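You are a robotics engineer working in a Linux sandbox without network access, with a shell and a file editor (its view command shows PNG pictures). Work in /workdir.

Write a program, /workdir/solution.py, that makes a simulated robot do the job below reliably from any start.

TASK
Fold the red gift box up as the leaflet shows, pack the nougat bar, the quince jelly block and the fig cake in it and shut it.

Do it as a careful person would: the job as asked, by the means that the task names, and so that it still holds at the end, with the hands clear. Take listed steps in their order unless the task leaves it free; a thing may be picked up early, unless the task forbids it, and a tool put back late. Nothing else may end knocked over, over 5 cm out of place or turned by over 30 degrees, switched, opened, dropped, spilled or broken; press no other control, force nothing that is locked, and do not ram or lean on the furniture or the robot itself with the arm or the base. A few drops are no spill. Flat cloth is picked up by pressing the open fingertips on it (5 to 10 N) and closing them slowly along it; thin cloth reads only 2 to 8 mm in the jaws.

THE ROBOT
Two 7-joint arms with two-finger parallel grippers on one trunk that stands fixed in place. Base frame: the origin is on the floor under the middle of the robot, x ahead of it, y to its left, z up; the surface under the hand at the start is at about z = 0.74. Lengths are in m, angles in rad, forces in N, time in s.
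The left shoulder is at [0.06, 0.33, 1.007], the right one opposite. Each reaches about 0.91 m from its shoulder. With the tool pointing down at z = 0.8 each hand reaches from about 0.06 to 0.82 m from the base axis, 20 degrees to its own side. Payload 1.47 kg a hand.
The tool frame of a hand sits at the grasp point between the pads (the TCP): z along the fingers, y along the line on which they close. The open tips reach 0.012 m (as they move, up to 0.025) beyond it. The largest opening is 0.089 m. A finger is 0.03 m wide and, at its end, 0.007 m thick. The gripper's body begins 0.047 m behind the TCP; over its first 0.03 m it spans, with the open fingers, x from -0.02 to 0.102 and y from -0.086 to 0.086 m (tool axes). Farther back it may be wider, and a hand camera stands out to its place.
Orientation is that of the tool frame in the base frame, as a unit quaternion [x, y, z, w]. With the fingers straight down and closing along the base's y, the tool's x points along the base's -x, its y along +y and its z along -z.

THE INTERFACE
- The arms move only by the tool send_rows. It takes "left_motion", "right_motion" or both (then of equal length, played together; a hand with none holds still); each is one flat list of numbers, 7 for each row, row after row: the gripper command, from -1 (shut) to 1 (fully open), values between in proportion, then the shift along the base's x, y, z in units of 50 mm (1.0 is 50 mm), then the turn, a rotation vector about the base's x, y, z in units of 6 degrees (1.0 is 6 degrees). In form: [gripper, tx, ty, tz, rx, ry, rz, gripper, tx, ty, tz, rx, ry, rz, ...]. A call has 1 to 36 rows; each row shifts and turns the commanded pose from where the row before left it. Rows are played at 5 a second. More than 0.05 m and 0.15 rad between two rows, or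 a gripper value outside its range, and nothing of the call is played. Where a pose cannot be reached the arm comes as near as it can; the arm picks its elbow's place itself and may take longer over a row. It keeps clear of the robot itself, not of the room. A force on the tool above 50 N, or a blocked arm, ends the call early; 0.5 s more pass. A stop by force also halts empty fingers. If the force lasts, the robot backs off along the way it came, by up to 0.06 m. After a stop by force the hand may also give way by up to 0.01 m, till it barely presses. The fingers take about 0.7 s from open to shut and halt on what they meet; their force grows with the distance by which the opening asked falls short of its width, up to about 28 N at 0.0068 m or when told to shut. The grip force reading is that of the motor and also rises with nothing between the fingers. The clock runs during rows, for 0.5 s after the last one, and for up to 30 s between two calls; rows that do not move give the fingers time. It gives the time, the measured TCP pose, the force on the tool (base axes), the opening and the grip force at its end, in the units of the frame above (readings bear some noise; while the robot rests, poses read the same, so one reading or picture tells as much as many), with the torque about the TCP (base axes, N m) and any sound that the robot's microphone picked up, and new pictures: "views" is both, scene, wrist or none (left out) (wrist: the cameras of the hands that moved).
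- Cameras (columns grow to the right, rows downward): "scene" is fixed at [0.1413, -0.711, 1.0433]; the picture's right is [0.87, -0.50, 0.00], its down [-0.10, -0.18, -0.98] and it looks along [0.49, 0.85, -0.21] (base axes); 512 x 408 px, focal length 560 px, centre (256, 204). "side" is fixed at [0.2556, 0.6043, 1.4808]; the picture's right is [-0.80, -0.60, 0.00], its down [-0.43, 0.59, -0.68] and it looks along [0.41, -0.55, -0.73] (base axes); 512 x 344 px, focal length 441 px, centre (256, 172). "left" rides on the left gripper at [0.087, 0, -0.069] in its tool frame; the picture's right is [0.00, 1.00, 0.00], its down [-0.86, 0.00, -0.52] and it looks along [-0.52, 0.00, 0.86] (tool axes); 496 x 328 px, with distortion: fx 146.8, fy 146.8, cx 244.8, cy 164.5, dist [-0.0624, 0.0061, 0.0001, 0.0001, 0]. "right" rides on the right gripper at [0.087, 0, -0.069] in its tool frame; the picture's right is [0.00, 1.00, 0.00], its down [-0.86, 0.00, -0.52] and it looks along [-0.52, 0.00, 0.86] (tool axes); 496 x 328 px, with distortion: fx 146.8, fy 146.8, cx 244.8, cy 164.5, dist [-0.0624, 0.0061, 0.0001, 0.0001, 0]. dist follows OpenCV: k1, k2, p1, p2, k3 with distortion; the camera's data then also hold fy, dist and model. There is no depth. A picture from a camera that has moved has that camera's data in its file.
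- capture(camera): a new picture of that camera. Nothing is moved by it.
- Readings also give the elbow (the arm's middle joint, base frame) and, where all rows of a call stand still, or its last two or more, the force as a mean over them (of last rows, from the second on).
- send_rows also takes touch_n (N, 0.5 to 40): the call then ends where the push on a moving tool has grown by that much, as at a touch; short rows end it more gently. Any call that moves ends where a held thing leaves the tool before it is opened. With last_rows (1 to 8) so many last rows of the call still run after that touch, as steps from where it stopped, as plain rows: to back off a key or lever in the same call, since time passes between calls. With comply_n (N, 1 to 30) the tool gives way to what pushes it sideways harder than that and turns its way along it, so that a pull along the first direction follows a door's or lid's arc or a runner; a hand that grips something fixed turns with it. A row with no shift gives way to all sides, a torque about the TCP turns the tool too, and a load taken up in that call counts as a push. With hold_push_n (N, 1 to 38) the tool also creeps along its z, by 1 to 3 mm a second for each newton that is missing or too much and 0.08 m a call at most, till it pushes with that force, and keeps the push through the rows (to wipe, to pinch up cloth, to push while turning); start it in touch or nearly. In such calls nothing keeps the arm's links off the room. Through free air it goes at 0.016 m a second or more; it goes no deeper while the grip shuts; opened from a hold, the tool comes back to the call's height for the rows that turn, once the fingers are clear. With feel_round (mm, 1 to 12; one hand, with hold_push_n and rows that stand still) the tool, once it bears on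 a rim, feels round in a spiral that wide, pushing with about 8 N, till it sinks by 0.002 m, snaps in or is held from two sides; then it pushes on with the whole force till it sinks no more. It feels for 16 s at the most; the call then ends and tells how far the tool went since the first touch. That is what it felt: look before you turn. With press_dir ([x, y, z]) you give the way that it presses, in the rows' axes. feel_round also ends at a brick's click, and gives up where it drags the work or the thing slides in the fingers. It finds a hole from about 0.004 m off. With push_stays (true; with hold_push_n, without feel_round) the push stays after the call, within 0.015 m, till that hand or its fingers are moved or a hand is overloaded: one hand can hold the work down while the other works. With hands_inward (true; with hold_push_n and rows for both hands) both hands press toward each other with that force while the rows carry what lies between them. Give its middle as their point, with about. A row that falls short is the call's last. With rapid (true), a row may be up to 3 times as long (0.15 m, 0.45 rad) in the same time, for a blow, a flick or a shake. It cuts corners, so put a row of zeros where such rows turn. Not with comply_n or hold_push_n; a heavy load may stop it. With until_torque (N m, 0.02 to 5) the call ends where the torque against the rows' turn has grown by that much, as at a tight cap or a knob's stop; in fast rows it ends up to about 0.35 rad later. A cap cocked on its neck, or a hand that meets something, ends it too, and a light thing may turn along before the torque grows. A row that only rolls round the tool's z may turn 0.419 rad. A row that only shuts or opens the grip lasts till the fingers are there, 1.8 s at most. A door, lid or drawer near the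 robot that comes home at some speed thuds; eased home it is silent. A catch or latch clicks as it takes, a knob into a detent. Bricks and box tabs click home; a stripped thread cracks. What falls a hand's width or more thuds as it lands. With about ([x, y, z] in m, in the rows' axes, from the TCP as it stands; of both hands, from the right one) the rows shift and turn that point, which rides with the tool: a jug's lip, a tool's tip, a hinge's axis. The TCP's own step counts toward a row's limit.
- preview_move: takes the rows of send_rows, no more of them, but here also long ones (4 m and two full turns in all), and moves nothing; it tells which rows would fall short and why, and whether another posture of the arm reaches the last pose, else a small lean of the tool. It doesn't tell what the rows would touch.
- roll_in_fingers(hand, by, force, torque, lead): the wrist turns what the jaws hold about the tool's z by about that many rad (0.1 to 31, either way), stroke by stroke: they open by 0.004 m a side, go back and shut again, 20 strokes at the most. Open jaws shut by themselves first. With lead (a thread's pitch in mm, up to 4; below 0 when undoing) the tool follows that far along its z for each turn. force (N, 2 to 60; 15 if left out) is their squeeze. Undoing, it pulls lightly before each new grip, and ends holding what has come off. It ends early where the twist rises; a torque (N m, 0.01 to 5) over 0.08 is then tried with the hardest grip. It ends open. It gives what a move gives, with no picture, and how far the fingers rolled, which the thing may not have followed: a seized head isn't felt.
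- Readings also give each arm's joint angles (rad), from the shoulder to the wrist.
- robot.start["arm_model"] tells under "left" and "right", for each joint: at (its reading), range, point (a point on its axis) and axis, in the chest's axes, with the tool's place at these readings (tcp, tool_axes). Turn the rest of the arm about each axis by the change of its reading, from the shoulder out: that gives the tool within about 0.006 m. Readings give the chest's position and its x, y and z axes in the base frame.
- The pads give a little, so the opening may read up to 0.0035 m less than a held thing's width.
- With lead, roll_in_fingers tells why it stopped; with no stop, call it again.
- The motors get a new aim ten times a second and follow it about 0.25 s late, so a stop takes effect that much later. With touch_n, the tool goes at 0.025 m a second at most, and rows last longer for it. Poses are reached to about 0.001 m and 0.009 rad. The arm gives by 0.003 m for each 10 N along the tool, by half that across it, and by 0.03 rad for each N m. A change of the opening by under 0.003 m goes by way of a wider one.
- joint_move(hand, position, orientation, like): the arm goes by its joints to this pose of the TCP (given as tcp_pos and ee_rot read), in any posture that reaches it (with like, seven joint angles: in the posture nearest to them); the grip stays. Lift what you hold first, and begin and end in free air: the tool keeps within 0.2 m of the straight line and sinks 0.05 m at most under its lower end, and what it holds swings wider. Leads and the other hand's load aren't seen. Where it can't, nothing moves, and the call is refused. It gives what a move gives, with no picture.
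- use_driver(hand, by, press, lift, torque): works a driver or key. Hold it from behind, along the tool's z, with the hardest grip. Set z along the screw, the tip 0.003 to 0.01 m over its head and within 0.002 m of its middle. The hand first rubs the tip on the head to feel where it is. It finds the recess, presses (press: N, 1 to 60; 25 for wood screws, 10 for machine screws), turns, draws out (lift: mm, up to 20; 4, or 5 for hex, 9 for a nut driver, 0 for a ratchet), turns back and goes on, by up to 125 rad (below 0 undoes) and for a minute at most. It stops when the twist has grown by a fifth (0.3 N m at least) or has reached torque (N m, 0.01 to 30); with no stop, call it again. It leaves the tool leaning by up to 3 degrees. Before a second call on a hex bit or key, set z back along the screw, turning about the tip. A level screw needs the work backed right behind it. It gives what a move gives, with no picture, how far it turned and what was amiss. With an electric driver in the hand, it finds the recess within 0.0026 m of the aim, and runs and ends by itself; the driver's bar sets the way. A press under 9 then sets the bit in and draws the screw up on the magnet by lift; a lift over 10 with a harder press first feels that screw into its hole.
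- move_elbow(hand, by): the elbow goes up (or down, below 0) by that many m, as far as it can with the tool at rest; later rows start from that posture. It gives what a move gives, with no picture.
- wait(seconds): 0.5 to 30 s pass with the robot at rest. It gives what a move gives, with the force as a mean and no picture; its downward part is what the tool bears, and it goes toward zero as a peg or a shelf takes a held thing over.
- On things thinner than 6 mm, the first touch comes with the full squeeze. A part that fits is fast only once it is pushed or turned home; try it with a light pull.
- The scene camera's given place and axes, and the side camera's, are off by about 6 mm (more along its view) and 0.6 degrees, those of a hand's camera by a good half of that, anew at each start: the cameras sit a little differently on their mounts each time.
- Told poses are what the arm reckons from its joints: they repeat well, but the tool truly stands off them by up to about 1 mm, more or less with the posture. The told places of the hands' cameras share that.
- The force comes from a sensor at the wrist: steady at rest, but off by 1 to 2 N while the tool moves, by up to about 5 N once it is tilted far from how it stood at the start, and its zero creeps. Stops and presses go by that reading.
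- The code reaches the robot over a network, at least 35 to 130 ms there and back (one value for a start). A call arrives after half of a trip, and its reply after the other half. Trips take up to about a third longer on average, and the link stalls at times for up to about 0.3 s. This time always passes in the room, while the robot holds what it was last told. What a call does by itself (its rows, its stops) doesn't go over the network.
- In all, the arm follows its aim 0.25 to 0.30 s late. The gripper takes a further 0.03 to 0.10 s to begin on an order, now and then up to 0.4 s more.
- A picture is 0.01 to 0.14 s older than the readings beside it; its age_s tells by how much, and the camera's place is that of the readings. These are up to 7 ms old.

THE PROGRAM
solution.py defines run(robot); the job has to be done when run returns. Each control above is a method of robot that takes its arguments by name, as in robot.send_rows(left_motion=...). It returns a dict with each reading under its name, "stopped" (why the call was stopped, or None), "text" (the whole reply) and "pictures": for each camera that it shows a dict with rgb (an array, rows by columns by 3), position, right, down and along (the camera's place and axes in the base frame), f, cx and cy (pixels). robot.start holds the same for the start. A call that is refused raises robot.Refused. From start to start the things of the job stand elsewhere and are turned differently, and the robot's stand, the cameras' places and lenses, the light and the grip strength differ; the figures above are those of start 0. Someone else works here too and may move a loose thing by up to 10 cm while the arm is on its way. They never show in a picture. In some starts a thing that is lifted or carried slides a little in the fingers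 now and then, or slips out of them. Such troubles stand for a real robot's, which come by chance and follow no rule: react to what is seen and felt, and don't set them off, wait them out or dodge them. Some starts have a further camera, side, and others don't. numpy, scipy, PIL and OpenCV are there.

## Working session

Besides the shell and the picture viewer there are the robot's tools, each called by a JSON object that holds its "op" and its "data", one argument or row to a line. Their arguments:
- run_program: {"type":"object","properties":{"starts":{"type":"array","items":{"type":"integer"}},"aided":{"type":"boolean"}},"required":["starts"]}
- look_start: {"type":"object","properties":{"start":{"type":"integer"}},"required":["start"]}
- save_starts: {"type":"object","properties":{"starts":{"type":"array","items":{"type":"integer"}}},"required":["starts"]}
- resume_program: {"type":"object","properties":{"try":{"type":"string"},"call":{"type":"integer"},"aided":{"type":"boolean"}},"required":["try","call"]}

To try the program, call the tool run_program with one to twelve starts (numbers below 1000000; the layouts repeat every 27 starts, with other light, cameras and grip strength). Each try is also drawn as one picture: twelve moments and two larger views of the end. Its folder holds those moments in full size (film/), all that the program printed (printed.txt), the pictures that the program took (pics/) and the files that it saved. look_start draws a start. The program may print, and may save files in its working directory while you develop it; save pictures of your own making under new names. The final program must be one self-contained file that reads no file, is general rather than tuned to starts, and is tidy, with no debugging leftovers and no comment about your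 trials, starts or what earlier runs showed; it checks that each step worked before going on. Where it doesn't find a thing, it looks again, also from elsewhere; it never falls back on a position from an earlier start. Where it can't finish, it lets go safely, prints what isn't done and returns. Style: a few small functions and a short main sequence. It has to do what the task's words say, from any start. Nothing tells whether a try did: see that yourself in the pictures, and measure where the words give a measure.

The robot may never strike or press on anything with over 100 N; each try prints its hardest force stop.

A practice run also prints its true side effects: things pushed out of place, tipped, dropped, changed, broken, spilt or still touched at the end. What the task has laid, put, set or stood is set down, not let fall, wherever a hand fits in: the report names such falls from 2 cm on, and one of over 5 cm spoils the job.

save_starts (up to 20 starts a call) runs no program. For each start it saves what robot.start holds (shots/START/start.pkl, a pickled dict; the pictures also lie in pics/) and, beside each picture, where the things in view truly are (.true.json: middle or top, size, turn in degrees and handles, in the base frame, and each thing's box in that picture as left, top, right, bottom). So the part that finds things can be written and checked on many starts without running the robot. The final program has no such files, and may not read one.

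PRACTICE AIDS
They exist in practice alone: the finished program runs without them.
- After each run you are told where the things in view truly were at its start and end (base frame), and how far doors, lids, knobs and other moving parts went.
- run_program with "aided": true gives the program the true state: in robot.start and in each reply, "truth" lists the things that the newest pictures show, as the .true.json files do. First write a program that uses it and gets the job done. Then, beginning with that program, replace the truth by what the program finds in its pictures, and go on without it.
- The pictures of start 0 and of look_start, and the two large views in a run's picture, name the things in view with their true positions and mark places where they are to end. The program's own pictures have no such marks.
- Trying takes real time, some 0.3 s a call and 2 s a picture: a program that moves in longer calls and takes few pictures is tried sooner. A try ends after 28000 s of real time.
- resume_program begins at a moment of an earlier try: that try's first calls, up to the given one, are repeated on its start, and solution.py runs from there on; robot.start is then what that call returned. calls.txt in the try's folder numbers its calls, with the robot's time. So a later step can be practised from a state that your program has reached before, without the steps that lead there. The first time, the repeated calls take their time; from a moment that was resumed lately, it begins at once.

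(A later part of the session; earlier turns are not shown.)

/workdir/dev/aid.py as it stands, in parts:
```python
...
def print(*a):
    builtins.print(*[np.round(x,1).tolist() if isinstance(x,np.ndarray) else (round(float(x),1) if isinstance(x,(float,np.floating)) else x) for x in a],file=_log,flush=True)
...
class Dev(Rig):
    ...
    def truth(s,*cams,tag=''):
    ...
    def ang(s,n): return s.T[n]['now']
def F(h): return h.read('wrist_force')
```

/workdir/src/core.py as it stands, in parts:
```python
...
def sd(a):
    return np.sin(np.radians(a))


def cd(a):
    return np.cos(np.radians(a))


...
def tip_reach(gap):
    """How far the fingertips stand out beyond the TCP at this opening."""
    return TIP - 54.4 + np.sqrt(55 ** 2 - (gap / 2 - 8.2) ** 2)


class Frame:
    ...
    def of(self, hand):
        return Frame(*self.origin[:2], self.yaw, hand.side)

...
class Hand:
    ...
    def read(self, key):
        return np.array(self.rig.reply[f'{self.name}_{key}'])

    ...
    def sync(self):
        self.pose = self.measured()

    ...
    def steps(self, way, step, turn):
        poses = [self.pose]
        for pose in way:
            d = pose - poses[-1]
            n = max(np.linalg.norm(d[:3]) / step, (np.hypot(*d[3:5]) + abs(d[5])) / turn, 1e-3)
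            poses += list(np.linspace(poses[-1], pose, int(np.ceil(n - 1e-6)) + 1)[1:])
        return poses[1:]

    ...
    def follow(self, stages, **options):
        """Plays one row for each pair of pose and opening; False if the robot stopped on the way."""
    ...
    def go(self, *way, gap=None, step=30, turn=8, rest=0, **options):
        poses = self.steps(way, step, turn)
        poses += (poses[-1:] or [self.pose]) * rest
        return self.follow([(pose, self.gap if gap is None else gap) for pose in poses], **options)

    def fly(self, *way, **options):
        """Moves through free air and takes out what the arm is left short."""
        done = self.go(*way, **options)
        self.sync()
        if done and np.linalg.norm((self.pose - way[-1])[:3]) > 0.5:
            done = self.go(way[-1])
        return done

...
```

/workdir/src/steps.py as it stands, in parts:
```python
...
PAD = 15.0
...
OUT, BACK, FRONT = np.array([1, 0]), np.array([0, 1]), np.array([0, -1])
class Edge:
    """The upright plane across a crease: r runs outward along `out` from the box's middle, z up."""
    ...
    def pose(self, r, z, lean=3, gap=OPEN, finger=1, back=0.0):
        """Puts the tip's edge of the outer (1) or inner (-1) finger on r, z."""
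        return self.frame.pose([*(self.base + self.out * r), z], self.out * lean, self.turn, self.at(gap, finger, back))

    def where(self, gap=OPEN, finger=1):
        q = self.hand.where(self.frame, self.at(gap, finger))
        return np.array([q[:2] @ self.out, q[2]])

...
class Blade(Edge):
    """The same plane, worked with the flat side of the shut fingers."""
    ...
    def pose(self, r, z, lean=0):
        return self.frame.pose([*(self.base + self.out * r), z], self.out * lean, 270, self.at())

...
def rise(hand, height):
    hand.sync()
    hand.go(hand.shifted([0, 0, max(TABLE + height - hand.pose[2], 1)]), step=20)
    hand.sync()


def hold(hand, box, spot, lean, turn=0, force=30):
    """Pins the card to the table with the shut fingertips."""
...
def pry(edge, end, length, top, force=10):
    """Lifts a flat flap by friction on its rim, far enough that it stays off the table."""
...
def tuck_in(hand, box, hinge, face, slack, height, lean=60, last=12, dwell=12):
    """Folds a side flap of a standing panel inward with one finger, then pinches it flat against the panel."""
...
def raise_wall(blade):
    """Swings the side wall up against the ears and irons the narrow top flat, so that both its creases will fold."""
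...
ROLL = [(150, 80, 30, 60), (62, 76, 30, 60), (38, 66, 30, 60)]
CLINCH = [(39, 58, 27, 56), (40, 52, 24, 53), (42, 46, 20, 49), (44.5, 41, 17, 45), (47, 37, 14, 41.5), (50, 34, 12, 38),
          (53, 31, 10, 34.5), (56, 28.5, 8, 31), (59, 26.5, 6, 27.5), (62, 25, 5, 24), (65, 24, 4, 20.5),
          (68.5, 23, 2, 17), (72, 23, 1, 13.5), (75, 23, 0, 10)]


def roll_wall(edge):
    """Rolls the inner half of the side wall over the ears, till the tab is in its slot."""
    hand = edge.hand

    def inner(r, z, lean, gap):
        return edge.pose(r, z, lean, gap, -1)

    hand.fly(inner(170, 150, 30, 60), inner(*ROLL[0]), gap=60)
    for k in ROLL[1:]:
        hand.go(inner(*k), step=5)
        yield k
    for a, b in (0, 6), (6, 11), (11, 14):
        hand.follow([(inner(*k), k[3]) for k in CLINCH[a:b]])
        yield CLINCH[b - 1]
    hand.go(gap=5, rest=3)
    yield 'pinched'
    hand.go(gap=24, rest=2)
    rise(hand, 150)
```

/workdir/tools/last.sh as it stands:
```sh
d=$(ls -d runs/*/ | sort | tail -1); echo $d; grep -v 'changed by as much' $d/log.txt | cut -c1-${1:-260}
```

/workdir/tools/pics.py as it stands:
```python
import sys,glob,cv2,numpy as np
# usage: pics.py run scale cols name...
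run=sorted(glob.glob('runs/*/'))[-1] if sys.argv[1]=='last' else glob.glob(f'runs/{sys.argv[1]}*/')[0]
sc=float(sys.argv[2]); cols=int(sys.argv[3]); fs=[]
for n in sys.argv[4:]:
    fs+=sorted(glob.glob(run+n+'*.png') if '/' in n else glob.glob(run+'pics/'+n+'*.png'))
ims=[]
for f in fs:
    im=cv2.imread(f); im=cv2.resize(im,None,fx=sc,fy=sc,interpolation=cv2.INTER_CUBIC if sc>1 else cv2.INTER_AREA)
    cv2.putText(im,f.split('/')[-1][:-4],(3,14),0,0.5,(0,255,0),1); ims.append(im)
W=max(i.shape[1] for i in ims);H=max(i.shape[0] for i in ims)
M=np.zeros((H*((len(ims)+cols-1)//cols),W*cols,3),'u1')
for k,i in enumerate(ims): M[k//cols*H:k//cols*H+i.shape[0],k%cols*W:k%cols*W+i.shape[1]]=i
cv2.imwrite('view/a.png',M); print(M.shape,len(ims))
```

{"op": "resume_program", "data": {
  "try": "026_start9",
  "call": 166,
  "aided": true
}}

```text
start 9: the program ran to its end; ended at 313 s after 26 calls; force stops 0; side effects: gift box is still touched; picture: runs/029_start9/film.png
truly, at the start (base frame, m): red gift box middle [0.486, 0.082, 0.741], turned -84.0 degrees; nougat bar middle [0.393, -0.123, 0.748], turned 56.0 degrees; red gift box inside top [0.49, 0.082, 0.743], turned -84.0 degrees; quince jelly block middle [0.729, -0.168, 0.748], turned -45.0 degrees; fig cake middle [0.667, 0.328, 0.748], turned -143.0 degrees; cross head middle [0.525, 0.445, 0.753], turned 135.0 degrees; red gift box left inner wall middle [0.466, 0.265, 0.741], turned to -0.0 degrees (shut 90.0, open 0.0); red gift box left wall top middle [0.469, 0.231, 0.741], turned to -0.0 degrees (shut 90.0, open 0.0); red gift box left back ear middle [0.551, 0.19, 0.741], turned to 0.0 degrees (shut 90.0, open 0.0); red gift box left outer wall middle [0.473, 0.196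, 0.741], turned to -0.0 degrees (shut 90.0, open 0.0); red gift box left lid wing middle [0.628, 0.193, 0.741], turned to 0.0 degrees (shut 90.0, open 0.0); cross head middle [0.605, 0.51, 0.753], turned 110.0 degrees; bell cover middle [0.695, 0.44, 0.752], turned 90.0 degrees; finial nut middle [0.5, 0.53, 0.756], turned 90.0 degrees; red gift box right front ear middle [0.421, -0.026, 0.741], turned to -0.0 degrees (shut 90.0, open 0.0); red gift box left front ear middle [0.399, 0.173, 0.741], turned to -0.0 degrees (shut 90.0, open 0.0)
truly, at the end (base frame, m): red gift box middle [0.487, 0.083, 0.741], turned -85.0 degrees; nougat bar middle [0.393, -0.123, 0.748], turned 56.0 degrees; red gift box inside top [0.491, 0.083, 0.743], turned -85.0 degrees; quince jelly block middle [0.729, -0.168, 0.748], turned -45.0 degrees; fig cake middle [0.667, 0.328, 0.748], turned -143.0 degrees; red gift box front wall middle [0.432, 0.078, 0.771], turned to 72.4 degrees (shut 90.0, open 0.0); red gift box back wall middle [0.542, 0.088, 0.772], turned to 73.9 degrees (shut 90.0, open 0.0); red gift box right front ear middle [0.441, -0.022, 0.77], turned to -0.9 degrees (shut 90.0, open 0.0); red gift box right outer wall middle [0.498, -0.032, 0.742], turned to 0.1 degrees (shut 90.0, open 0.0); red gift box right back ear middle [0.552, -0.012, 0.77], turned to -0.7 degrees (shut 90.0, open 0.0); red gift box left wall top middle [0.48, 0.163, 0.805], turned to 76.1 degrees (shut 90.0, open 0.0); red gift box left lid wing middle [0.551, 0.184, 0.845], turned to -1.3 degrees (shut 90.0, open 0.0); red gift box right wall top middle [0.501, -0.067, 0.742], turned to 0.9 degrees (shut 90.0, open 0.0); red gift box lid middle [0.559, 0.089, 0.846], turned to 5.7 degrees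 (shut 90.0, open 0.0); red gift box left inner wall middle [0.48, 0.159, 0.775], turned to 103.0 degrees (shut 90.0, open 0.0); red gift box tuck flap middle [0.565, 0.09, 0.918], turned to 14.2 degrees (shut 90.0, open 0.0)
truly, parts that move: red gift box left inner wall turns from 90 (shut) to 0 (open) degrees: -0 at the start, -0 to 109 on the way, 103 at the end; red gift box left wall top turns from 90 (shut) to 0 (open) degrees: -0 at the start, -0 to 90.4 on the way, 76.1 at the end; red gift box left back ear turns from 90 (shut) to 0 (open) degrees: 0 at the start, 0 to 89.5 on the way, 89.2 at the end; red gift box left outer wall turns from 90 (shut) to 0 (open) degrees: -0 at the start, -0 to 89.7 on the way, 89.5 at the end; red gift box left lid wing turns from 90 (shut) to 0 (open) degrees: 0 at the start, -1.3 to 0 on the way, -1.3 at the end; red gift box right front ear turns from 90 (shut) to 0 (open) degrees: -0 at the start, -1 to -0 on the way, -0.9 at the end; red gift box left front ear turns from 90 (shut) to 0 (open) degrees: -0 at the start, -0 to 89.3 on the way, 89.3 at the end; red gift box front wall turns from 90 (shut) to 0 (open) degrees: 72.4 at the start, 72.4 to 72.4 on the way, 72.4 at the end
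```

```bash
cd /workdir; sh tools/last.sh 300; python3 tools/pics.py last 1 2 $(ls runs/029*/pics | grep png | sed 's/.png//' | tail -3 | head -2)
```

```text
runs/029_start9/
   [2]  back=74.0 front=72.4 lbe=89.0 lfe=89.0 lin=73.6 lout=88.9 ltop=90.4 lwing=-1.3 rbe=-0.7 rfe=-1.0 rout=0.2 box=(488, 81, 741, -85, 0)
66 [-0.9, -2.9, 9.8] 22.8 7.5 [63.3, 17.6]
   [4]  lbe=89.4 lfe=89.1 lin=74.8 lout=89.0 ltop=89.4
  STOP 5 stopped in row 9 (left hand): the held thing left the tool; the commanded pose is now the measured o [1.3, -1.0, -0.1] [-0.5, -0.3, 29.3]
79 [1.7, -12.9, 4.8] 21.9 6.3 [70.1, 17.6]
   [7]  back=73.9 lbe=89.0 lin=97.6 lout=89.1 ltop=74.5
81 [1.6, -11.8, 5.0] 21.9 5.7 [73.1, 17.7]
   [9]  lbe=89.2 lfe=89.2 lin=105.6 lout=89.4 ltop=70.3 rfe=-0.9
82 [0.8, -10.3, 5.2] 21.6 4.9 [75.0, 17.6]
   [11]  lbe=89.3 lfe=89.3 lin=108.4 lout=89.6 ltop=69.8
83 [1.1, -10.5, 5.4] 21.6 5.5 [75.5, 17.5]
   [13]  lin=109.0 lout=89.7 ltop=69.7
84 [1.3, -10.8, 4.1] 21.9 5.0 [77.1, 17.2]
   [15]  lin=107.0 lout=89.6 ltop=73.2 rout=0.1 box=(488, 82, 741, -85, 0)
85 [1.5, -10.9, 3.9] 21.9 5.5 [77.1, 17.1]
   [17]  lbe=89.2 lin=106.3 ltop=73.9
86 [2.7, -13.1, 1.9] 21.9 6.6 [77.5, 17.1]
   [19]  lfe=89.2 lin=105.9 ltop=74.4
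88 [2.9, -14.6, 1.6] 22.5 7.2 [78.2, 17.0]
   [21]  lin=105.5 ltop=74.7 box=(487, 83, 741, -85, 0)
back [-0.1, -0.4, 0.0] 20.1 0.1 [69.8, 14.0]
   [23]  lfe=89.3 lin=103.0 lout=89.5 ltop=76.1
   [26]  lid=5.7 rtop=0.9 tuck=14.2
(328, 992, 3) 2
```

```bash
cd /workdir; tail -3 runs/029*/calls.txt | tr '\n' ';'; cat > solution.py <<'E'
import sys; sys.path.insert(0,'/workdir/dev')
from aid import *
from steps import *
def run(robot):
    r=Dev(robot); w=r.left; h=w.other; r.digits=1
    w.pose[5]=186; w.sync(); h.pose[5]=-84; h.sync()
    box=r.truth('left','scene'); f=box.of(w)
    w.fly(f.pose([79,-5,76]),gap=0)
    for z in(66,64,62,59):
        w.go(f.pose([79,-5,z]),step=1); print(z,F(w),w.where(f),[k for k in r.reply if 'left' not in k and 'right' not in k]); r.truth('left','scene')
    rise(w,150); rise(h,150); r.truth('left','scene','side','right')
E
```

```text
190 313.2 s send_rows;191 313.2 s capture;192 313.2 s capture;
```

{"op": "resume_program", "data": {
  "try": "029_start9",
  "call": 190,
  "aided": true
}}

```text
start 9: the program ran to its end; ended at 325 s after 22 calls; force stops 0; side effects: none; picture: runs/030_start9/film.png
truly, at the start (base frame, m): red gift box middle [0.486, 0.082, 0.741], turned -84.0 degrees; nougat bar middle [0.393, -0.123, 0.748], turned 56.0 degrees; red gift box inside top [0.49, 0.082, 0.743], turned -84.0 degrees; quince jelly block middle [0.729, -0.168, 0.748], turned -45.0 degrees; fig cake middle [0.667, 0.328, 0.748], turned -143.0 degrees; cross head middle [0.525, 0.445, 0.753], turned 135.0 degrees; red gift box left inner wall middle [0.466, 0.265, 0.741], turned to -0.0 degrees (shut 90.0, open 0.0); red gift box left wall top middle [0.469, 0.231, 0.741], turned to -0.0 degrees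 (shut 90.0, open 0.0); red gift box left back ear middle [0.551, 0.19, 0.741], turned to 0.0 degrees (shut 90.0, open 0.0); red gift box left outer wall middle [0.473, 0.196, 0.741], turned to -0.0 degrees (shut 90.0, open 0.0); red gift box left lid wing middle [0.628, 0.193, 0.741], turned to 0.0 degrees (shut 90.0, open 0.0); cross head middle [0.605, 0.51, 0.753], turned 110.0 degrees; bell cover middle [0.695, 0.44, 0.752], turned 90.0 degrees; finial nut middle [0.5, 0.53, 0.756], turned 90.0 degrees; red gift box right front ear middle [0.421, -0.026, 0.741], turned to -0.0 degrees (shut 90.0, open 0.0); red gift box left front ear middle [0.399, 0.173, 0.741], turned to -0.0 degrees (shut 90.0, open 0.0)
truly, at the end (base frame, m): red gift box middle [0.485, 0.08, 0.741], turned -85.0 degrees; nougat bar middle [0.393, -0.123, 0.748], turned 56.0 degrees; red gift box inside top [0.489, 0.08, 0.743], turned -85.0 degrees; quince jelly block middle [0.729, -0.168, 0.748], turned -45.0 degrees; fig cake middle [0.667, 0.328, 0.748], turned -143.0 degrees; red gift box left wall top middle [0.478, 0.16, 0.805], turned to 88.6 degrees (shut 90.0, open 0.0); red gift box left lid wing middle [0.548, 0.181, 0.845], turned to -1.3 degrees (shut 90.0, open 0.0); red gift box lid middle [0.557, 0.086, 0.846], turned to 5.8 degrees (shut 90.0, open 0.0); red gift box right lid wing middle [0.565, -0.008, 0.846], turned to -0.0 degrees (shut 90.0, open 0.0); red gift box tuck flap middle [0.563, 0.087, 0.918], turned to 14.2 degrees (shut 90.0, open 0.0); red gift box left inner wall middle [0.478, 0.156, 0.774], turned to 90.7 degrees (shut 90.0, open 0.0); red gift box left outer wall middle [0.477, 0.163, 0.773], turned to 89.3 degrees (shut 90.0, open 0.0); red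 gift box left front ear middle [0.441, 0.156, 0.776], turned to 89.1 degrees (shut 90.0, open 0.0); red gift box left back ear middle [0.513, 0.163, 0.776], turned to 89.1 degrees (shut 90.0, open 0.0); red gift box front wall middle [0.429, 0.075, 0.771], turned to 72.4 degrees (shut 90.0, open 0.0); red gift box back wall middle [0.54, 0.085, 0.772], turned to 73.9 degrees (shut 90.0, open 0.0)
truly, parts that move: red gift box left inner wall turns from 90 (shut) to 0 (open) degrees: -0 at the start, -0 to 109 on the way, 90.7 at the end; red gift box left wall top turns from 90 (shut) to 0 (open) degrees: -0 at the start, -0 to 90.4 on the way, 88.6 at the end; red gift box left back ear turns from 90 (shut) to 0 (open) degrees: 0 at the start, 0 to 91.3 on the way, 89.1 at the end; red gift box left outer wall turns from 90 (shut) to 0 (open) degrees: -0 at the start, -0 to 90.7 on the way, 89.3 at the end; red gift box left lid wing turns from 90 (shut) to 0 (open) degrees: 0 at the start, -1.3 to 0 on the way, -1.3 at the end; red gift box right front ear turns from 90 (shut) to 0 (open) degrees: -0 at the start, -1 to -0 on the way, -0.9 at the end; red gift box left front ear turns from 90 (shut) to 0 (open) degrees: -0 at the start, -0 to 91.3 on the way, 89.1 at the end; red gift box front wall turns from 90 (shut) to 0 (open) degrees: 72.4 at the start, 72.4 to 72.4 on the way, 72.4 at the end
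```

```bash
cd /workdir; sh tools/last.sh 400
```

```text
runs/030_start9/
   [2]  back=73.9 front=72.4 lid=5.7 lin=103.0 ltop=76.1 lwing=-1.3 rbe=-0.7 rfe=-0.9 rout=0.1 rtop=0.9 tuck=14.2 box=(487, 83, 741, -85, 0)
  NOTE 5 ['heard: click']
66 [-0.1, -0.3, 3.4] [78.7, -4.7, 66.7] ['stopped', 'text', 't', 'chest position', 'chest axes', 'heard', 'truth', 'pictures']
   [7]  lbe=89.2 lfe=89.2 lin=98.1 lout=89.4 ltop=81.2 rout=0.2
64 [-2.5, -0.8, 7.0] [78.2, -4.7, 66.5] ['stopped', 'text', 't', 'chest position', 'chest axes', 'truth', 'pictures']
   [10]  lbe=89.4 lfe=89.3 lin=97.8 lout=89.8 ltop=81.5 box=(488, 83, 741, -85, 0)
62 [-3.1, -0.8, 10.0] [77.4, -5.0, 66.0] ['stopped', 'text', 't', 'chest position', 'chest axes', 'truth', 'pictures']
   [13]  lbe=90.0 lfe=90.0 lin=94.0 lout=90.4 ltop=85.3
59 [-5.6, 0.3, 16.5] [76.9, -4.9, 65.5] ['stopped', 'text', 't', 'chest position', 'chest axes', 'truth', 'pictures']
   [16]  lbe=91.3 lfe=91.3 lin=90.6 lout=90.7 ltop=88.7
   [22]  lbe=89.1 lfe=89.1 lid=5.8 lin=90.7 lout=89.3 ltop=88.6 box=(485, 80, 741, -85, 0)
```

```bash
cd /workdir
python3 - <<'E'
s=open('src/steps.py').read()
i=s.index("CLINCH = ")
s=s[:i]+'''CLINCH = [(39, 58, 27, 56), (40, 52, 24, 53), (42, 46, 20, 49), (44.5, 41, 17, 45), (47, 37, 14, 41.5), (50, 34, 12, 38),
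          (53, 31, 10, 34.5), (56, 28.5, 8, 31), (59, 26.5, 6, 27.5), (62, 25, 5, 24), (65, 24, 4, 20.5)]


def roll_wall(edge):
    """Rolls the inner half of the side wall over the ears and slides its tab over the floor to the slot."""
    hand = edge.hand

    def inner(r, z, lean, gap):
        return edge.pose(r, z, lean, gap, -1)

    hand.fly(inner(170, 150, 30, 60), inner(*ROLL[0]), gap=60)
    hand.go(*[inner(*k) for k in ROLL[1:]], step=5)
    hand.follow([(inner(*k), k[3]) for k in CLINCH])
    yield 'down'
    hand.go(inner(74, 20, 0, 17), inner(86, 14, 0, 17), gap=17, step=1)
    yield 'slot'
    hand.go(inner(70, 17, 0, 24), gap=24, step=3)
    hand.go(inner(70, 90, 0, 24), step=15)
    yield 'out'
    hand.go(inner(79, 80, 0, 0), gap=0, rest=2)
    hand.go(inner(79, 70, 0, 0), inner(79, 58, 0, 0), step=2)
    yield 'pressed'
    rise(hand, 150)
'''
open('src/steps.py','w').write(s)
E
tail -6 runs/030*/calls.txt | tr '\n' ';'
cat > solution.py <<'E'
import sys; sys.path.insert(0,'/workdir/dev')
from aid import *
from steps import *
def run(robot):
    r=Dev(robot); h=r.left; w=h.other
    h.pose[5]=186; h.sync(); w.pose[5]=-84; w.sync()
    box=r.truth('left','scene')
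    w.go(box.of(w).pose([160,-30,230],(10,0),270)); w.go(box.of(w).pose([200,-30,200],(20,0),90))
    h.go(box.of(h).pose([120,-50,230],(10,0),0),box.of(h).pose([120,-50,230],(10,0),270))
    print(hold(h,box,(36,-4),(8,0),270),F(h)); box=r.truth('scene','side')
    for face in(1,-1):
        for _ in tuck_in(w,box,(80,face*46.5),face,6,40): print(F(w),F(h),w.read('finger_gap')*1000); r.truth('right')
        box=r.truth('right','scene')
    rise(w,150)
    b=Blade(w,box,OUT,-5)
    print(pry(b,217,66,52)); r.truth('right')
    for tag in raise_wall(b):
        print(tag,F(w)); r.truth('right')
    box=r.truth('right','scene')
    for tag in roll_wall(Edge(w,box,OUT,-5)):
        print(tag,F(w),w.read('finger_gap')*1000,w.read('grasp_force')); r.truth('right')
    rise(h,150)
    r.truth('left','right','scene','side')
E
```

```text
207 323.1 s send_rows;208 325.1 s send_rows;209 325.2 s capture;210 325.2 s capture;211 325.2 s capture;212 325.3 s capture;
```

{"op": "resume_program", "data": {
  "try": "030_start9",
  "call": 208,
  "aided": true
}}

```text
start 9: the program ran to its end; ended at 493 s after 87 calls; force stops 0; side effects: none; picture: runs/031_start9/film.png
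truly, at the start (base frame, m): red gift box middle [0.486, 0.082, 0.741], turned -84.0 degrees; nougat bar middle [0.393, -0.123, 0.748], turned 56.0 degrees; red gift box inside top [0.49, 0.082, 0.743], turned -84.0 degrees; quince jelly block middle [0.729, -0.168, 0.748], turned -45.0 degrees; fig cake middle [0.667, 0.328, 0.748], turned -143.0 degrees; cross head middle [0.525, 0.445, 0.753], turned 135.0 degrees; red gift box left inner wall middle [0.466, 0.265, 0.741], turned to -0.0 degrees (shut 90.0, open 0.0); red gift box left wall top middle [0.469, 0.231, 0.741], turned to -0.0 degrees (shut 90.0, open 0.0); red gift box left back ear middle [0.551, 0.19, 0.741], turned to 0.0 degrees (shut 90.0, open 0.0); red gift box left outer wall middle [0.473, 0.196, 0.741], turned to -0.0 degrees (shut 90.0, open 0.0); red gift box left lid wing middle [0.628, 0.193, 0.741], turned to 0.0 degrees (shut 90.0, open 0.0); cross head middle [0.605, 0.51, 0.753], turned 110.0 degrees; bell cover middle [0.695, 0.44, 0.752], turned 90.0 degrees; finial nut middle [0.5, 0.53, 0.756], turned 90.0 degrees; red gift box right front ear middle [0.421, -0.026, 0.741], turned to -0.0 degrees (shut 90.0, open 0.0); red gift box left front ear middle [0.399, 0.173, 0.741], turned to -0.0 degrees (shut 90.0, open 0.0)
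truly, at the end (base frame, m): red gift box middle [0.485, 0.083, 0.741], turned -85.0 degrees; nougat bar middle [0.393, -0.123, 0.748], turned 56.0 degrees; red gift box inside top [0.489, 0.083, 0.743], turned -85.0 degrees; quince jelly block middle [0.729, -0.168, 0.748], turned -45.0 degrees; fig cake middle [0.667, 0.328, 0.748], turned -143.0 degrees; red gift box right inner wall middle [0.494, -0.009, 0.815], turned to 44.2 degrees (shut 90.0, open 0.0); red gift box left wall top middle [0.478, 0.163, 0.805], turned to 88.0 degrees (shut 90.0, open 0.0); red gift box right wall top middle [0.496, -0.036, 0.796], turned to 50.9 degrees (shut 90.0, open 0.0); red gift box right lid wing middle [0.58, -0.004, 0.841], turned to -0.0 degrees (shut 90.0, open 0.0); red gift box left inner wall middle [0.479, 0.159, 0.774], turned to 91.3 degrees (shut 90.0, open 0.0); red gift box left front ear middle [0.443, 0.16, 0.776], turned to 89.1 degrees (shut 90.0, open 0.0); red gift box left outer wall middle [0.478, 0.166, 0.773], turned to 89.3 degrees (shut 90.0, open 0.0); red gift box lid middle [0.571, 0.091, 0.842], turned to 6.1 degrees (shut 90.0, open 0.0); red gift box right front ear middle [0.457, -0.001, 0.776], turned to 87.3 degrees (shut 90.0, open 0.0); red gift box right back ear middle [0.533, 0.005, 0.777], turned to 85.2 degrees (shut 90.0, open 0.0); red gift box left back ear middle [0.518, 0.166, 0.777], turned to 89.1 degrees (shut 90.0, open 0.0)
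truly, parts that move: red gift box left inner wall turns from 90 (shut) to 0 (open) degrees: -0 at the start, -0 to 103 on the way, 91.3 at the end; red gift box left wall top turns from 90 (shut) to 0 (open) degrees: -0 at the start, -0 to 88.7 on the way, 88 at the end; red gift box left back ear turns from 90 (shut) to 0 (open) degrees: 0 at the start, 0 to 91.3 on the way, 89.1 at the end; red gift box left outer wall turns from 90 (shut) to 0 (open) degrees: -0 at the start, -0 to 90.7 on the way, 89.3 at the end; red gift box left lid wing turns from 90 (shut) to 0 (open) degrees: 0 at the start, -1.3 to 0 on the way, -1.2 at the end; red gift box right front ear turns from 90 (shut) to 0 (open) degrees: -0 at the start, -0.9 to 153.4 on the way, 87.3 at the end; red gift box left front ear turns from 90 (shut) to 0 (open) degrees: -0 at the start, -0 to 91.3 on the way, 89.1 at the end; red gift box front wall turns from 90 (shut) to 0 (open) degrees: 72.4 at the start, 72.4 to 74.9 on the way, 73.7 at the end
```

```bash
cd /workdir; sh tools/last.sh 400
```

```text
runs/031_start9/
   [2]  back=74 front=72 lbe=89 lfe=89 lid=6 lin=91 lout=89 ltop=89 lwing=-1 rfe=-1 tuck=14 box=(485, 80, 741, -85, 0)
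True [-1.0, 1.0, 28.3]
   [14]  rbe=-1 rtop=1 box=(486, 79, 741, -85, 0)
  STOP 18 stopped in row 3 (right hand): the held thing left the tool; the commanded pose is now the measured  [-1.5, 4.6, 30.3] [0.4, -0.3, -0.1]
[4.9, -14.6, 3.0] [-1.0, 5.0, 30.5] 12.9
   [20]  rbe=114 box=(490, 84, 741, -81, 0)
   [25]  back=66 ltop=88 rbe=85 box=(492, 85, 741, -79, 0)
[-1.3, -26.7, 4.9] [0.2, 13.6, 31.9] 12.3
   [30]  front=75 rfe=136 box=(492, 90, 741, -80, 0)
   [35]  front=74 rfe=89 box=(487, 89, 741, -85, 0)
True
   [47]  rin=21 rout=4 box=(487, 88, 741, -85, 0)
raised [0.0, -0.3, 0.7]
   [50]  rin=36 rout=83 rtop=8 box=(487, 87, 741, -85, 0)
released [-0.3, 0.0, -0.1]
   [52]  rin=22 rout=40 rtop=1
up [1.0, -0.4, -0.4]
   [54]  rout=89
(78, 77) [-1.0, -1.8, 1.2]
   [56]  rfe=106 rin=23 rout=94 rtop=4
(72, 73) [-0.7, -1.7, 4.4]
   [58]  rfe=124 rin=30 rout=98 rtop=10
(67, 69) [-1.1, -2.1, 7.2]
   [60]  rfe=141 rin=38 rout=100 rtop=17
(66, 61) [-2.6, 0.0, 10.4]
   [62]  rbe=117 rfe=136 rin=28 rtop=56
   [65]  rbe=85 rfe=89 rin=22 box=(487, 86, 741, -85, 0)
down [1.0, 0.3, 1.3] 21.6 2.1
   [71]  rbe=89 rin=72 rout=90 rtop=91
slot [-0.9, 17.1, 11.3] 20.1 9.4
   [73]  rin=77 rout=89 rtop=88 box=(487, 82, 741, -85, 0)
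out [0.0, -0.3, -0.5] 23.7 0.0
   [76]  rbe=85 rfe=88 rin=45 rtop=52
pressed [-2.9, 0.9, 12.4] 0.0 21.5
   [79]  rfe=94 rin=57 rout=58 rtop=60
   [85]  rfe=87 rin=44 rtop=51 box=(485, 83, 741, -85, 0)
```

```bash
cd /workdir; cat > solution.py <<'E'
import sys; sys.path.insert(0,'/workdir/dev')
from aid import *
from steps import *
def run(robot):
    r=Dev(robot); w=r.left; h=w.other; r.digits=1
    w.pose[5]=450; w.sync()
    box=r.truth('scene','side')
    f=box.of(w)
    def to(a,face,tag):
        # face 1: pad outside the wall pushes it in; -1: inner pad pushes it out
        y=-(46.5+50*cd(a)+face*1.5*sd(a)); z=1.5+50*sd(a)
        yield_=f.pose([40,y,z if (a>90)==(face>0) else 50],(0,0),270,(0,face*20,tip_reach(40)))
        if (a>90)!=(face>0): yield_=f.pose([40,-(46.5+62*cd(a)+face*1.5),48],(0,0),270,(0,face*20,tip_reach(40)))
        w.go(yield_,step=3); F1=robot.wait(seconds=1)['left_wrist_force']; r.truth('scene',tag=f'{tag} F{np.round(F1,2)}')
    def free(a,wait=1):
        w.go(f.pose([40,-(46.5+55*cd(a)),48],(0,0),270,(0,0,tip_reach(40))),step=3); F1=robot.wait(seconds=wait)['left_wrist_force']; r.truth('scene',tag=f'  free F{np.round(F1,2)}')
    rise(w,200); w.fly(f.pose([40,-56,120],(0,0),270),gap=40); free(80)
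    for a in(76,70,62):
        to(a,-1,f'out{a}'); free(a+5)
    free(66,20)
    to(80,1,'in80'); free(73)
    to(95,1,'in95'); free(80)
    to(50,-1,'out50'); free(58)
    to(95,1,'in95'); free(80); free(72)
E
```

```text
(no output)
```

{"op": "resume_program", "data": {
  "try": "017_start9",
  "call": 80,
  "aided": true
}}

```text
start 9: the program ran to its end; ended at 240 s after 57 calls; force stops 0; side effects: gift box lid is still touched; gift box flap is still touched; gift box right side is still touched; picture: runs/032_start9/film.png
truly, at the start (base frame, m): red gift box middle [0.486, 0.082, 0.741], turned -84.0 degrees; nougat bar middle [0.393, -0.123, 0.748], turned 56.0 degrees; red gift box inside top [0.49, 0.082, 0.743], turned -84.0 degrees; quince jelly block middle [0.729, -0.168, 0.748], turned -45.0 degrees; fig cake middle [0.667, 0.328, 0.748], turned -143.0 degrees; cross head middle [0.525, 0.445, 0.753], turned 135.0 degrees; red gift box left inner wall middle [0.466, 0.265, 0.741], turned to -0.0 degrees (shut 90.0, open 0.0); red gift box left wall top middle [0.469, 0.231, 0.741], turned to -0.0 degrees (shut 90.0, open 0.0); red gift box left back ear middle [0.551, 0.19, 0.741], turned to 0.0 degrees (shut 90.0, open 0.0); red gift box left outer wall middle [0.473, 0.196, 0.741], turned to -0.0 degrees (shut 90.0, open 0.0); red gift box left lid wing middle [0.628, 0.193, 0.741], turned to 0.0 degrees (shut 90.0, open 0.0); cross head middle [0.605, 0.51, 0.753], turned 110.0 degrees; bell cover middle [0.695, 0.44, 0.752], turned 90.0 degrees; finial nut middle [0.5, 0.53, 0.756], turned 90.0 degrees; red gift box right front ear middle [0.421, -0.026, 0.741], turned to -0.0 degrees (shut 90.0, open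 0.0); red gift box left front ear middle [0.399, 0.173, 0.741], turned to -0.0 degrees (shut 90.0, open 0.0)
truly, at the end (base frame, m): red gift box middle [0.487, 0.08, 0.741], turned -84.0 degrees; nougat bar middle [0.393, -0.123, 0.748], turned 56.0 degrees; red gift box inside top [0.491, 0.081, 0.743], turned -84.0 degrees; quince jelly block middle [0.729, -0.168, 0.748], turned -45.0 degrees; fig cake middle [0.667, 0.328, 0.748], turned -143.0 degrees; red gift box right wall top middle [0.502, -0.069, 0.741], turned to 1.5 degrees (shut 90.0, open 0.0); red gift box right outer wall middle [0.498, -0.034, 0.741], turned to -0.1 degrees (shut 90.0, open 0.0); red gift box tuck flap middle [0.425, 0.074, 0.804], turned to -55.8 degrees (shut 90.0, open 0.0); red gift box right inner wall middle [0.505, -0.103, 0.742], turned to -0.0 degrees (shut 90.0, open 0.0); red gift box right lid wing middle [0.499, -0.014, 0.795], turned to 0.0 degrees (shut 90.0, open 0.0); red gift box right back ear middle [0.543, -0.015, 0.771], turned to -0.8 degrees (shut 90.0, open 0.0); red gift box front wall middle [0.432, 0.075, 0.771], turned to 74.4 degrees (shut 90.0, open 0.0); red gift box right front ear middle [0.442, -0.025, 0.77], turned to -1.0 degrees (shut 90.0, open 0.0); red gift box left front ear middle [0.422, 0.174, 0.77], turned to -1.0 degrees (shut 90.0, open 0.0); red gift box lid middle [0.489, 0.08, 0.795], turned to 102.2 degrees (shut 90.0, open 0.0); red gift box left lid wing middle [0.48, 0.175, 0.795], turned to 0.0 degrees (shut 90.0, open 0.0)
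truly, parts that move: red gift box left inner wall turns from 90 (shut) to 0 (open) degrees: -0 at the start, -0 to -0 on the way, -0 at the end; red gift box left wall top turns from 90 (shut) to 0 (open) degrees: -0 at the start, -0 to -0 on the way, -0 at the end; red gift box left back ear turns from 90 (shut) to 0 (open) degrees: 0 at the start, 0 to 0 on the way, 0 at the end; red gift box left outer wall turns from 90 (shut) to 0 (open) degrees: -0 at the start, -0 to -0 on the way, -0 at the end; red gift box left lid wing turns from 90 (shut) to 0 (open) degrees: 0 at the start, 0 to 0 on the way, 0 at the end; red gift box right front ear turns from 90 (shut) to 0 (open) degrees: -0 at the start, -1.1 to -0 on the way, -1 at the end; red gift box left front ear turns from 90 (shut) to 0 (open) degrees: -0 at the start, -1.1 to -0 on the way, -1 at the end; red gift box right wall top turns from 90 (shut) to 0 (open) degrees: 1.4 at the start, 1.4 to 1.5 on the way, 1.5 at the end
```

```bash
cd /workdir; sh tools/last.sh 400
```

```text
runs/032_start9/
   [2]  back=79.2 front=79.9 lid=8.2 rbe=-0.8 rfe=-1.1 rout=-0.1 rtop=1.4 tuck=17.3 box=(486, 80, 741, -84, 0)
  STOP 5 stopped in row 1 (left hand): the held thing left the tool; the commanded pose is now the measured o [0.8, -0.8, 0.1] [-1.1, -0.7, 30.5]
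   [8]   free F[-1.9 -1.8  3.7] front=72.7 lfe=-1.1 lid=87.3 tuck=-76.0
   [10] out76 F[-1.  -2.3  2.5] front=61.0 lid=74.3 tuck=-65.0
   [12]   free F[-1.5 -1.8  2.6] front=64.1 lid=98.8 tuck=-69.9
   [14] out70 F[-0.2 -1.   1.3] front=58.1 lid=74.8 tuck=-60.6
   [16]   free F[-1.7 -0.4  2.1] front=64.1 lid=97.7 tuck=-65.2
   [18] out62 F[0.1 0.1 1.2] front=55.2 lid=76.2 tuck=-53.9
   [20]   free F[-1.3  1.1  1.2] front=64.1 lid=96.5 tuck=-55.9
   [22]   free F[-1.1 -0.2  1.3] lfe=-1.0 lid=95.7 rfe=-1.0 tuck=-55.6
   [24] in80 F[-1.6  0.9  1.1] front=78.0 lid=120.5 tuck=-53.5 box=(487, 80, 741, -84, 0)
   [26]   free F[-0.8 -0.3  1.4] front=73.3 lid=101.2 rtop=1.5 tuck=-56.1
   [28] in95 F[-2.4 -0.6  0.7] front=92.5 lid=128.6 tuck=-48.8
   [30]   free F[-0.2  0.4  1.4] front=78.4 lid=107.4 tuck=-56.1
   [32] out50 F[1.5 0.3 0.9] front=45.7 lid=69.7 tuck=-54.2
   [34]   free F[ 0.3 -0.3  1.1] front=64.1 lid=90.5 tuck=-54.4
   [36] in95 F[-2.4 -0.3  0.6] front=93.7 lid=128.9 tuck=-48.4
   [38]   free F[-0.9 -0.5  1.1] front=80.0 lid=108.0 tuck=-55.7
   [40]   free F[-0.1  0.8  0.9] front=74.4 lid=102.2 tuck=-55.8
```

```bash
cd /workdir
ls runs/031*/pics | grep png | head -12 | tr '\n' ' '; python3 tools/pics.py 031 1 2 $(ls runs/031*/pics | grep png | sed 's/.png//' | sed -n '6p;7p;9p;8p')
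```

```text
246_left.png 247_scene.png 259_scene.png 260_side.png 266_right.png 272_right.png 273_scene.png 278_right.png 284_right.png 285_scene.png 298_right.png 301_right.png (816, 1024, 3) 4
```

View /workdir/view/a.png

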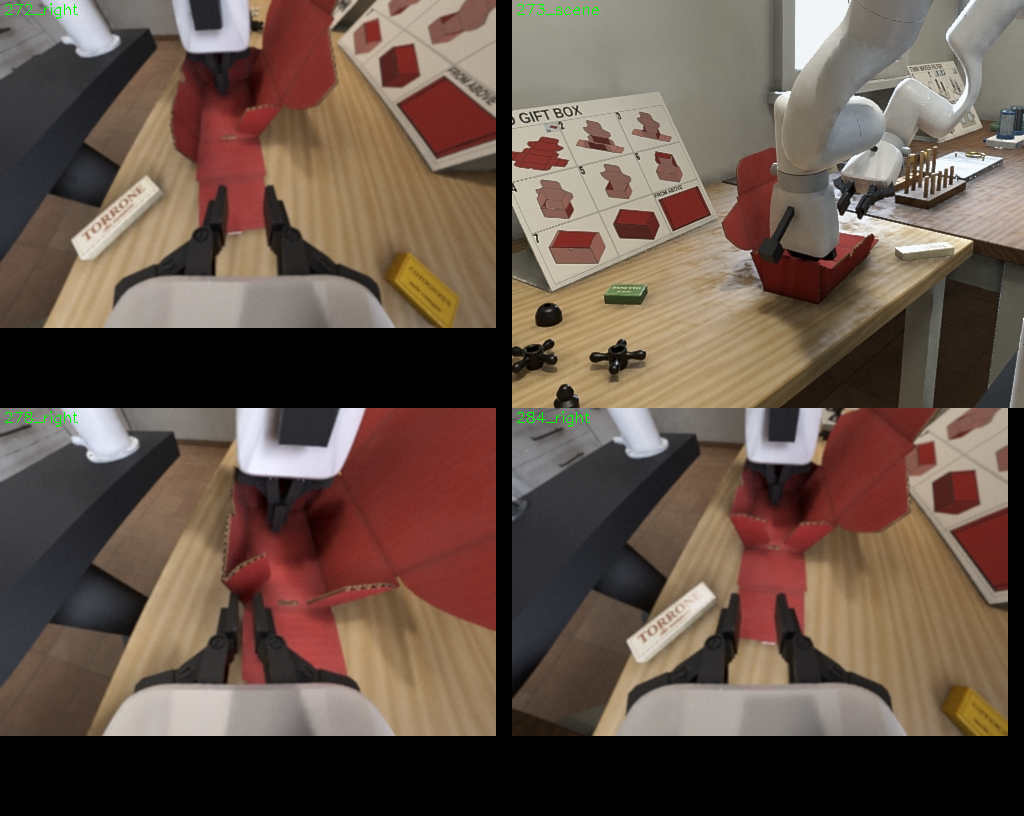

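```bash
cd /workdir
cat runs/017*/solution.py; python3 - <<'E'
s=open('dev/aid.py').read()
s=s.replace("def F(h)","""    def see(s,hand,tag,*cams):
        s.truth(*(cams or (hand.name,)),tag=f"{tag} F{np.round(F(hand),1).tolist()} g{hand.read('finger_gap')*1000:.1f}")
def F(h)""")
open('dev/aid.py','w').write(s)
E
```

```text
import sys; sys.path.insert(0,'/workdir/dev')
from aid import *
from steps import *
def run(robot):
    r=Dev(robot); box=r.truth('left','right')
    w=r.left; h=w.other
    for a in r.hands: a.go(np.r_[450,-a.side*220,1000,0,0,180])
    print(hold(h,box,(10,28),(38,0)),F(h)); box=r.truth('left')
    e=Edge(w,box,BACK,20); print(pry(e,255,56,52),F(h)); box=r.truth('left','scene'); rise(w,120)
    e=Edge(w,box,FRONT,32); print(pry(e,108.7,62,50,11),F(h)); box=r.truth('left','scene')
    e=Edge(w,box,FRONT,35); a=r.ang('front')
    w.fly(e.pose(112,3))
    w.go(*[front_pose(e,k) for k in np.linspace(a,135,14)],step=10)
    w.go(front_pose(e,150),step=2,touch_n=9); print(e.where(),F(w)); r.truth('left')
    robot.wait(seconds=20)
    w.go(*[front_pose(e,k) for k in np.linspace(135,70,8)],step=10); w.go(w.shifted(e.vector(10,0))); rise(w,200); box=r.truth('left','scene')
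    rise(h,130); print(hold(h,box,(122,0),(47,0)),F(h)); box=r.truth('left','scene')
    e=Edge(w,box,BACK,10); a=r.ang('tuck'); tip=np.array([152.5+56*cd(a)+1.5*sd(a),1.5+56*sd(a)-1.5*cd(a)])
    w.fly(e.pose(262,200),e.pose(262,3))
    a0=np.degrees(np.arctan2(tip[1],tip[0]))
    for a in(35,70,110,130,145):
        swing(e,46.5,tip,np.linspace(a0,a,7)); a0=a; print(F(w)@e.frame.axes); r.truth('scene','side')
    robot.wait(seconds=20); r.truth('scene','side')
    swing(e,46.5,tip,np.linspace(a0,65,9)); rise(w,280); r.truth('scene','side','left')
```

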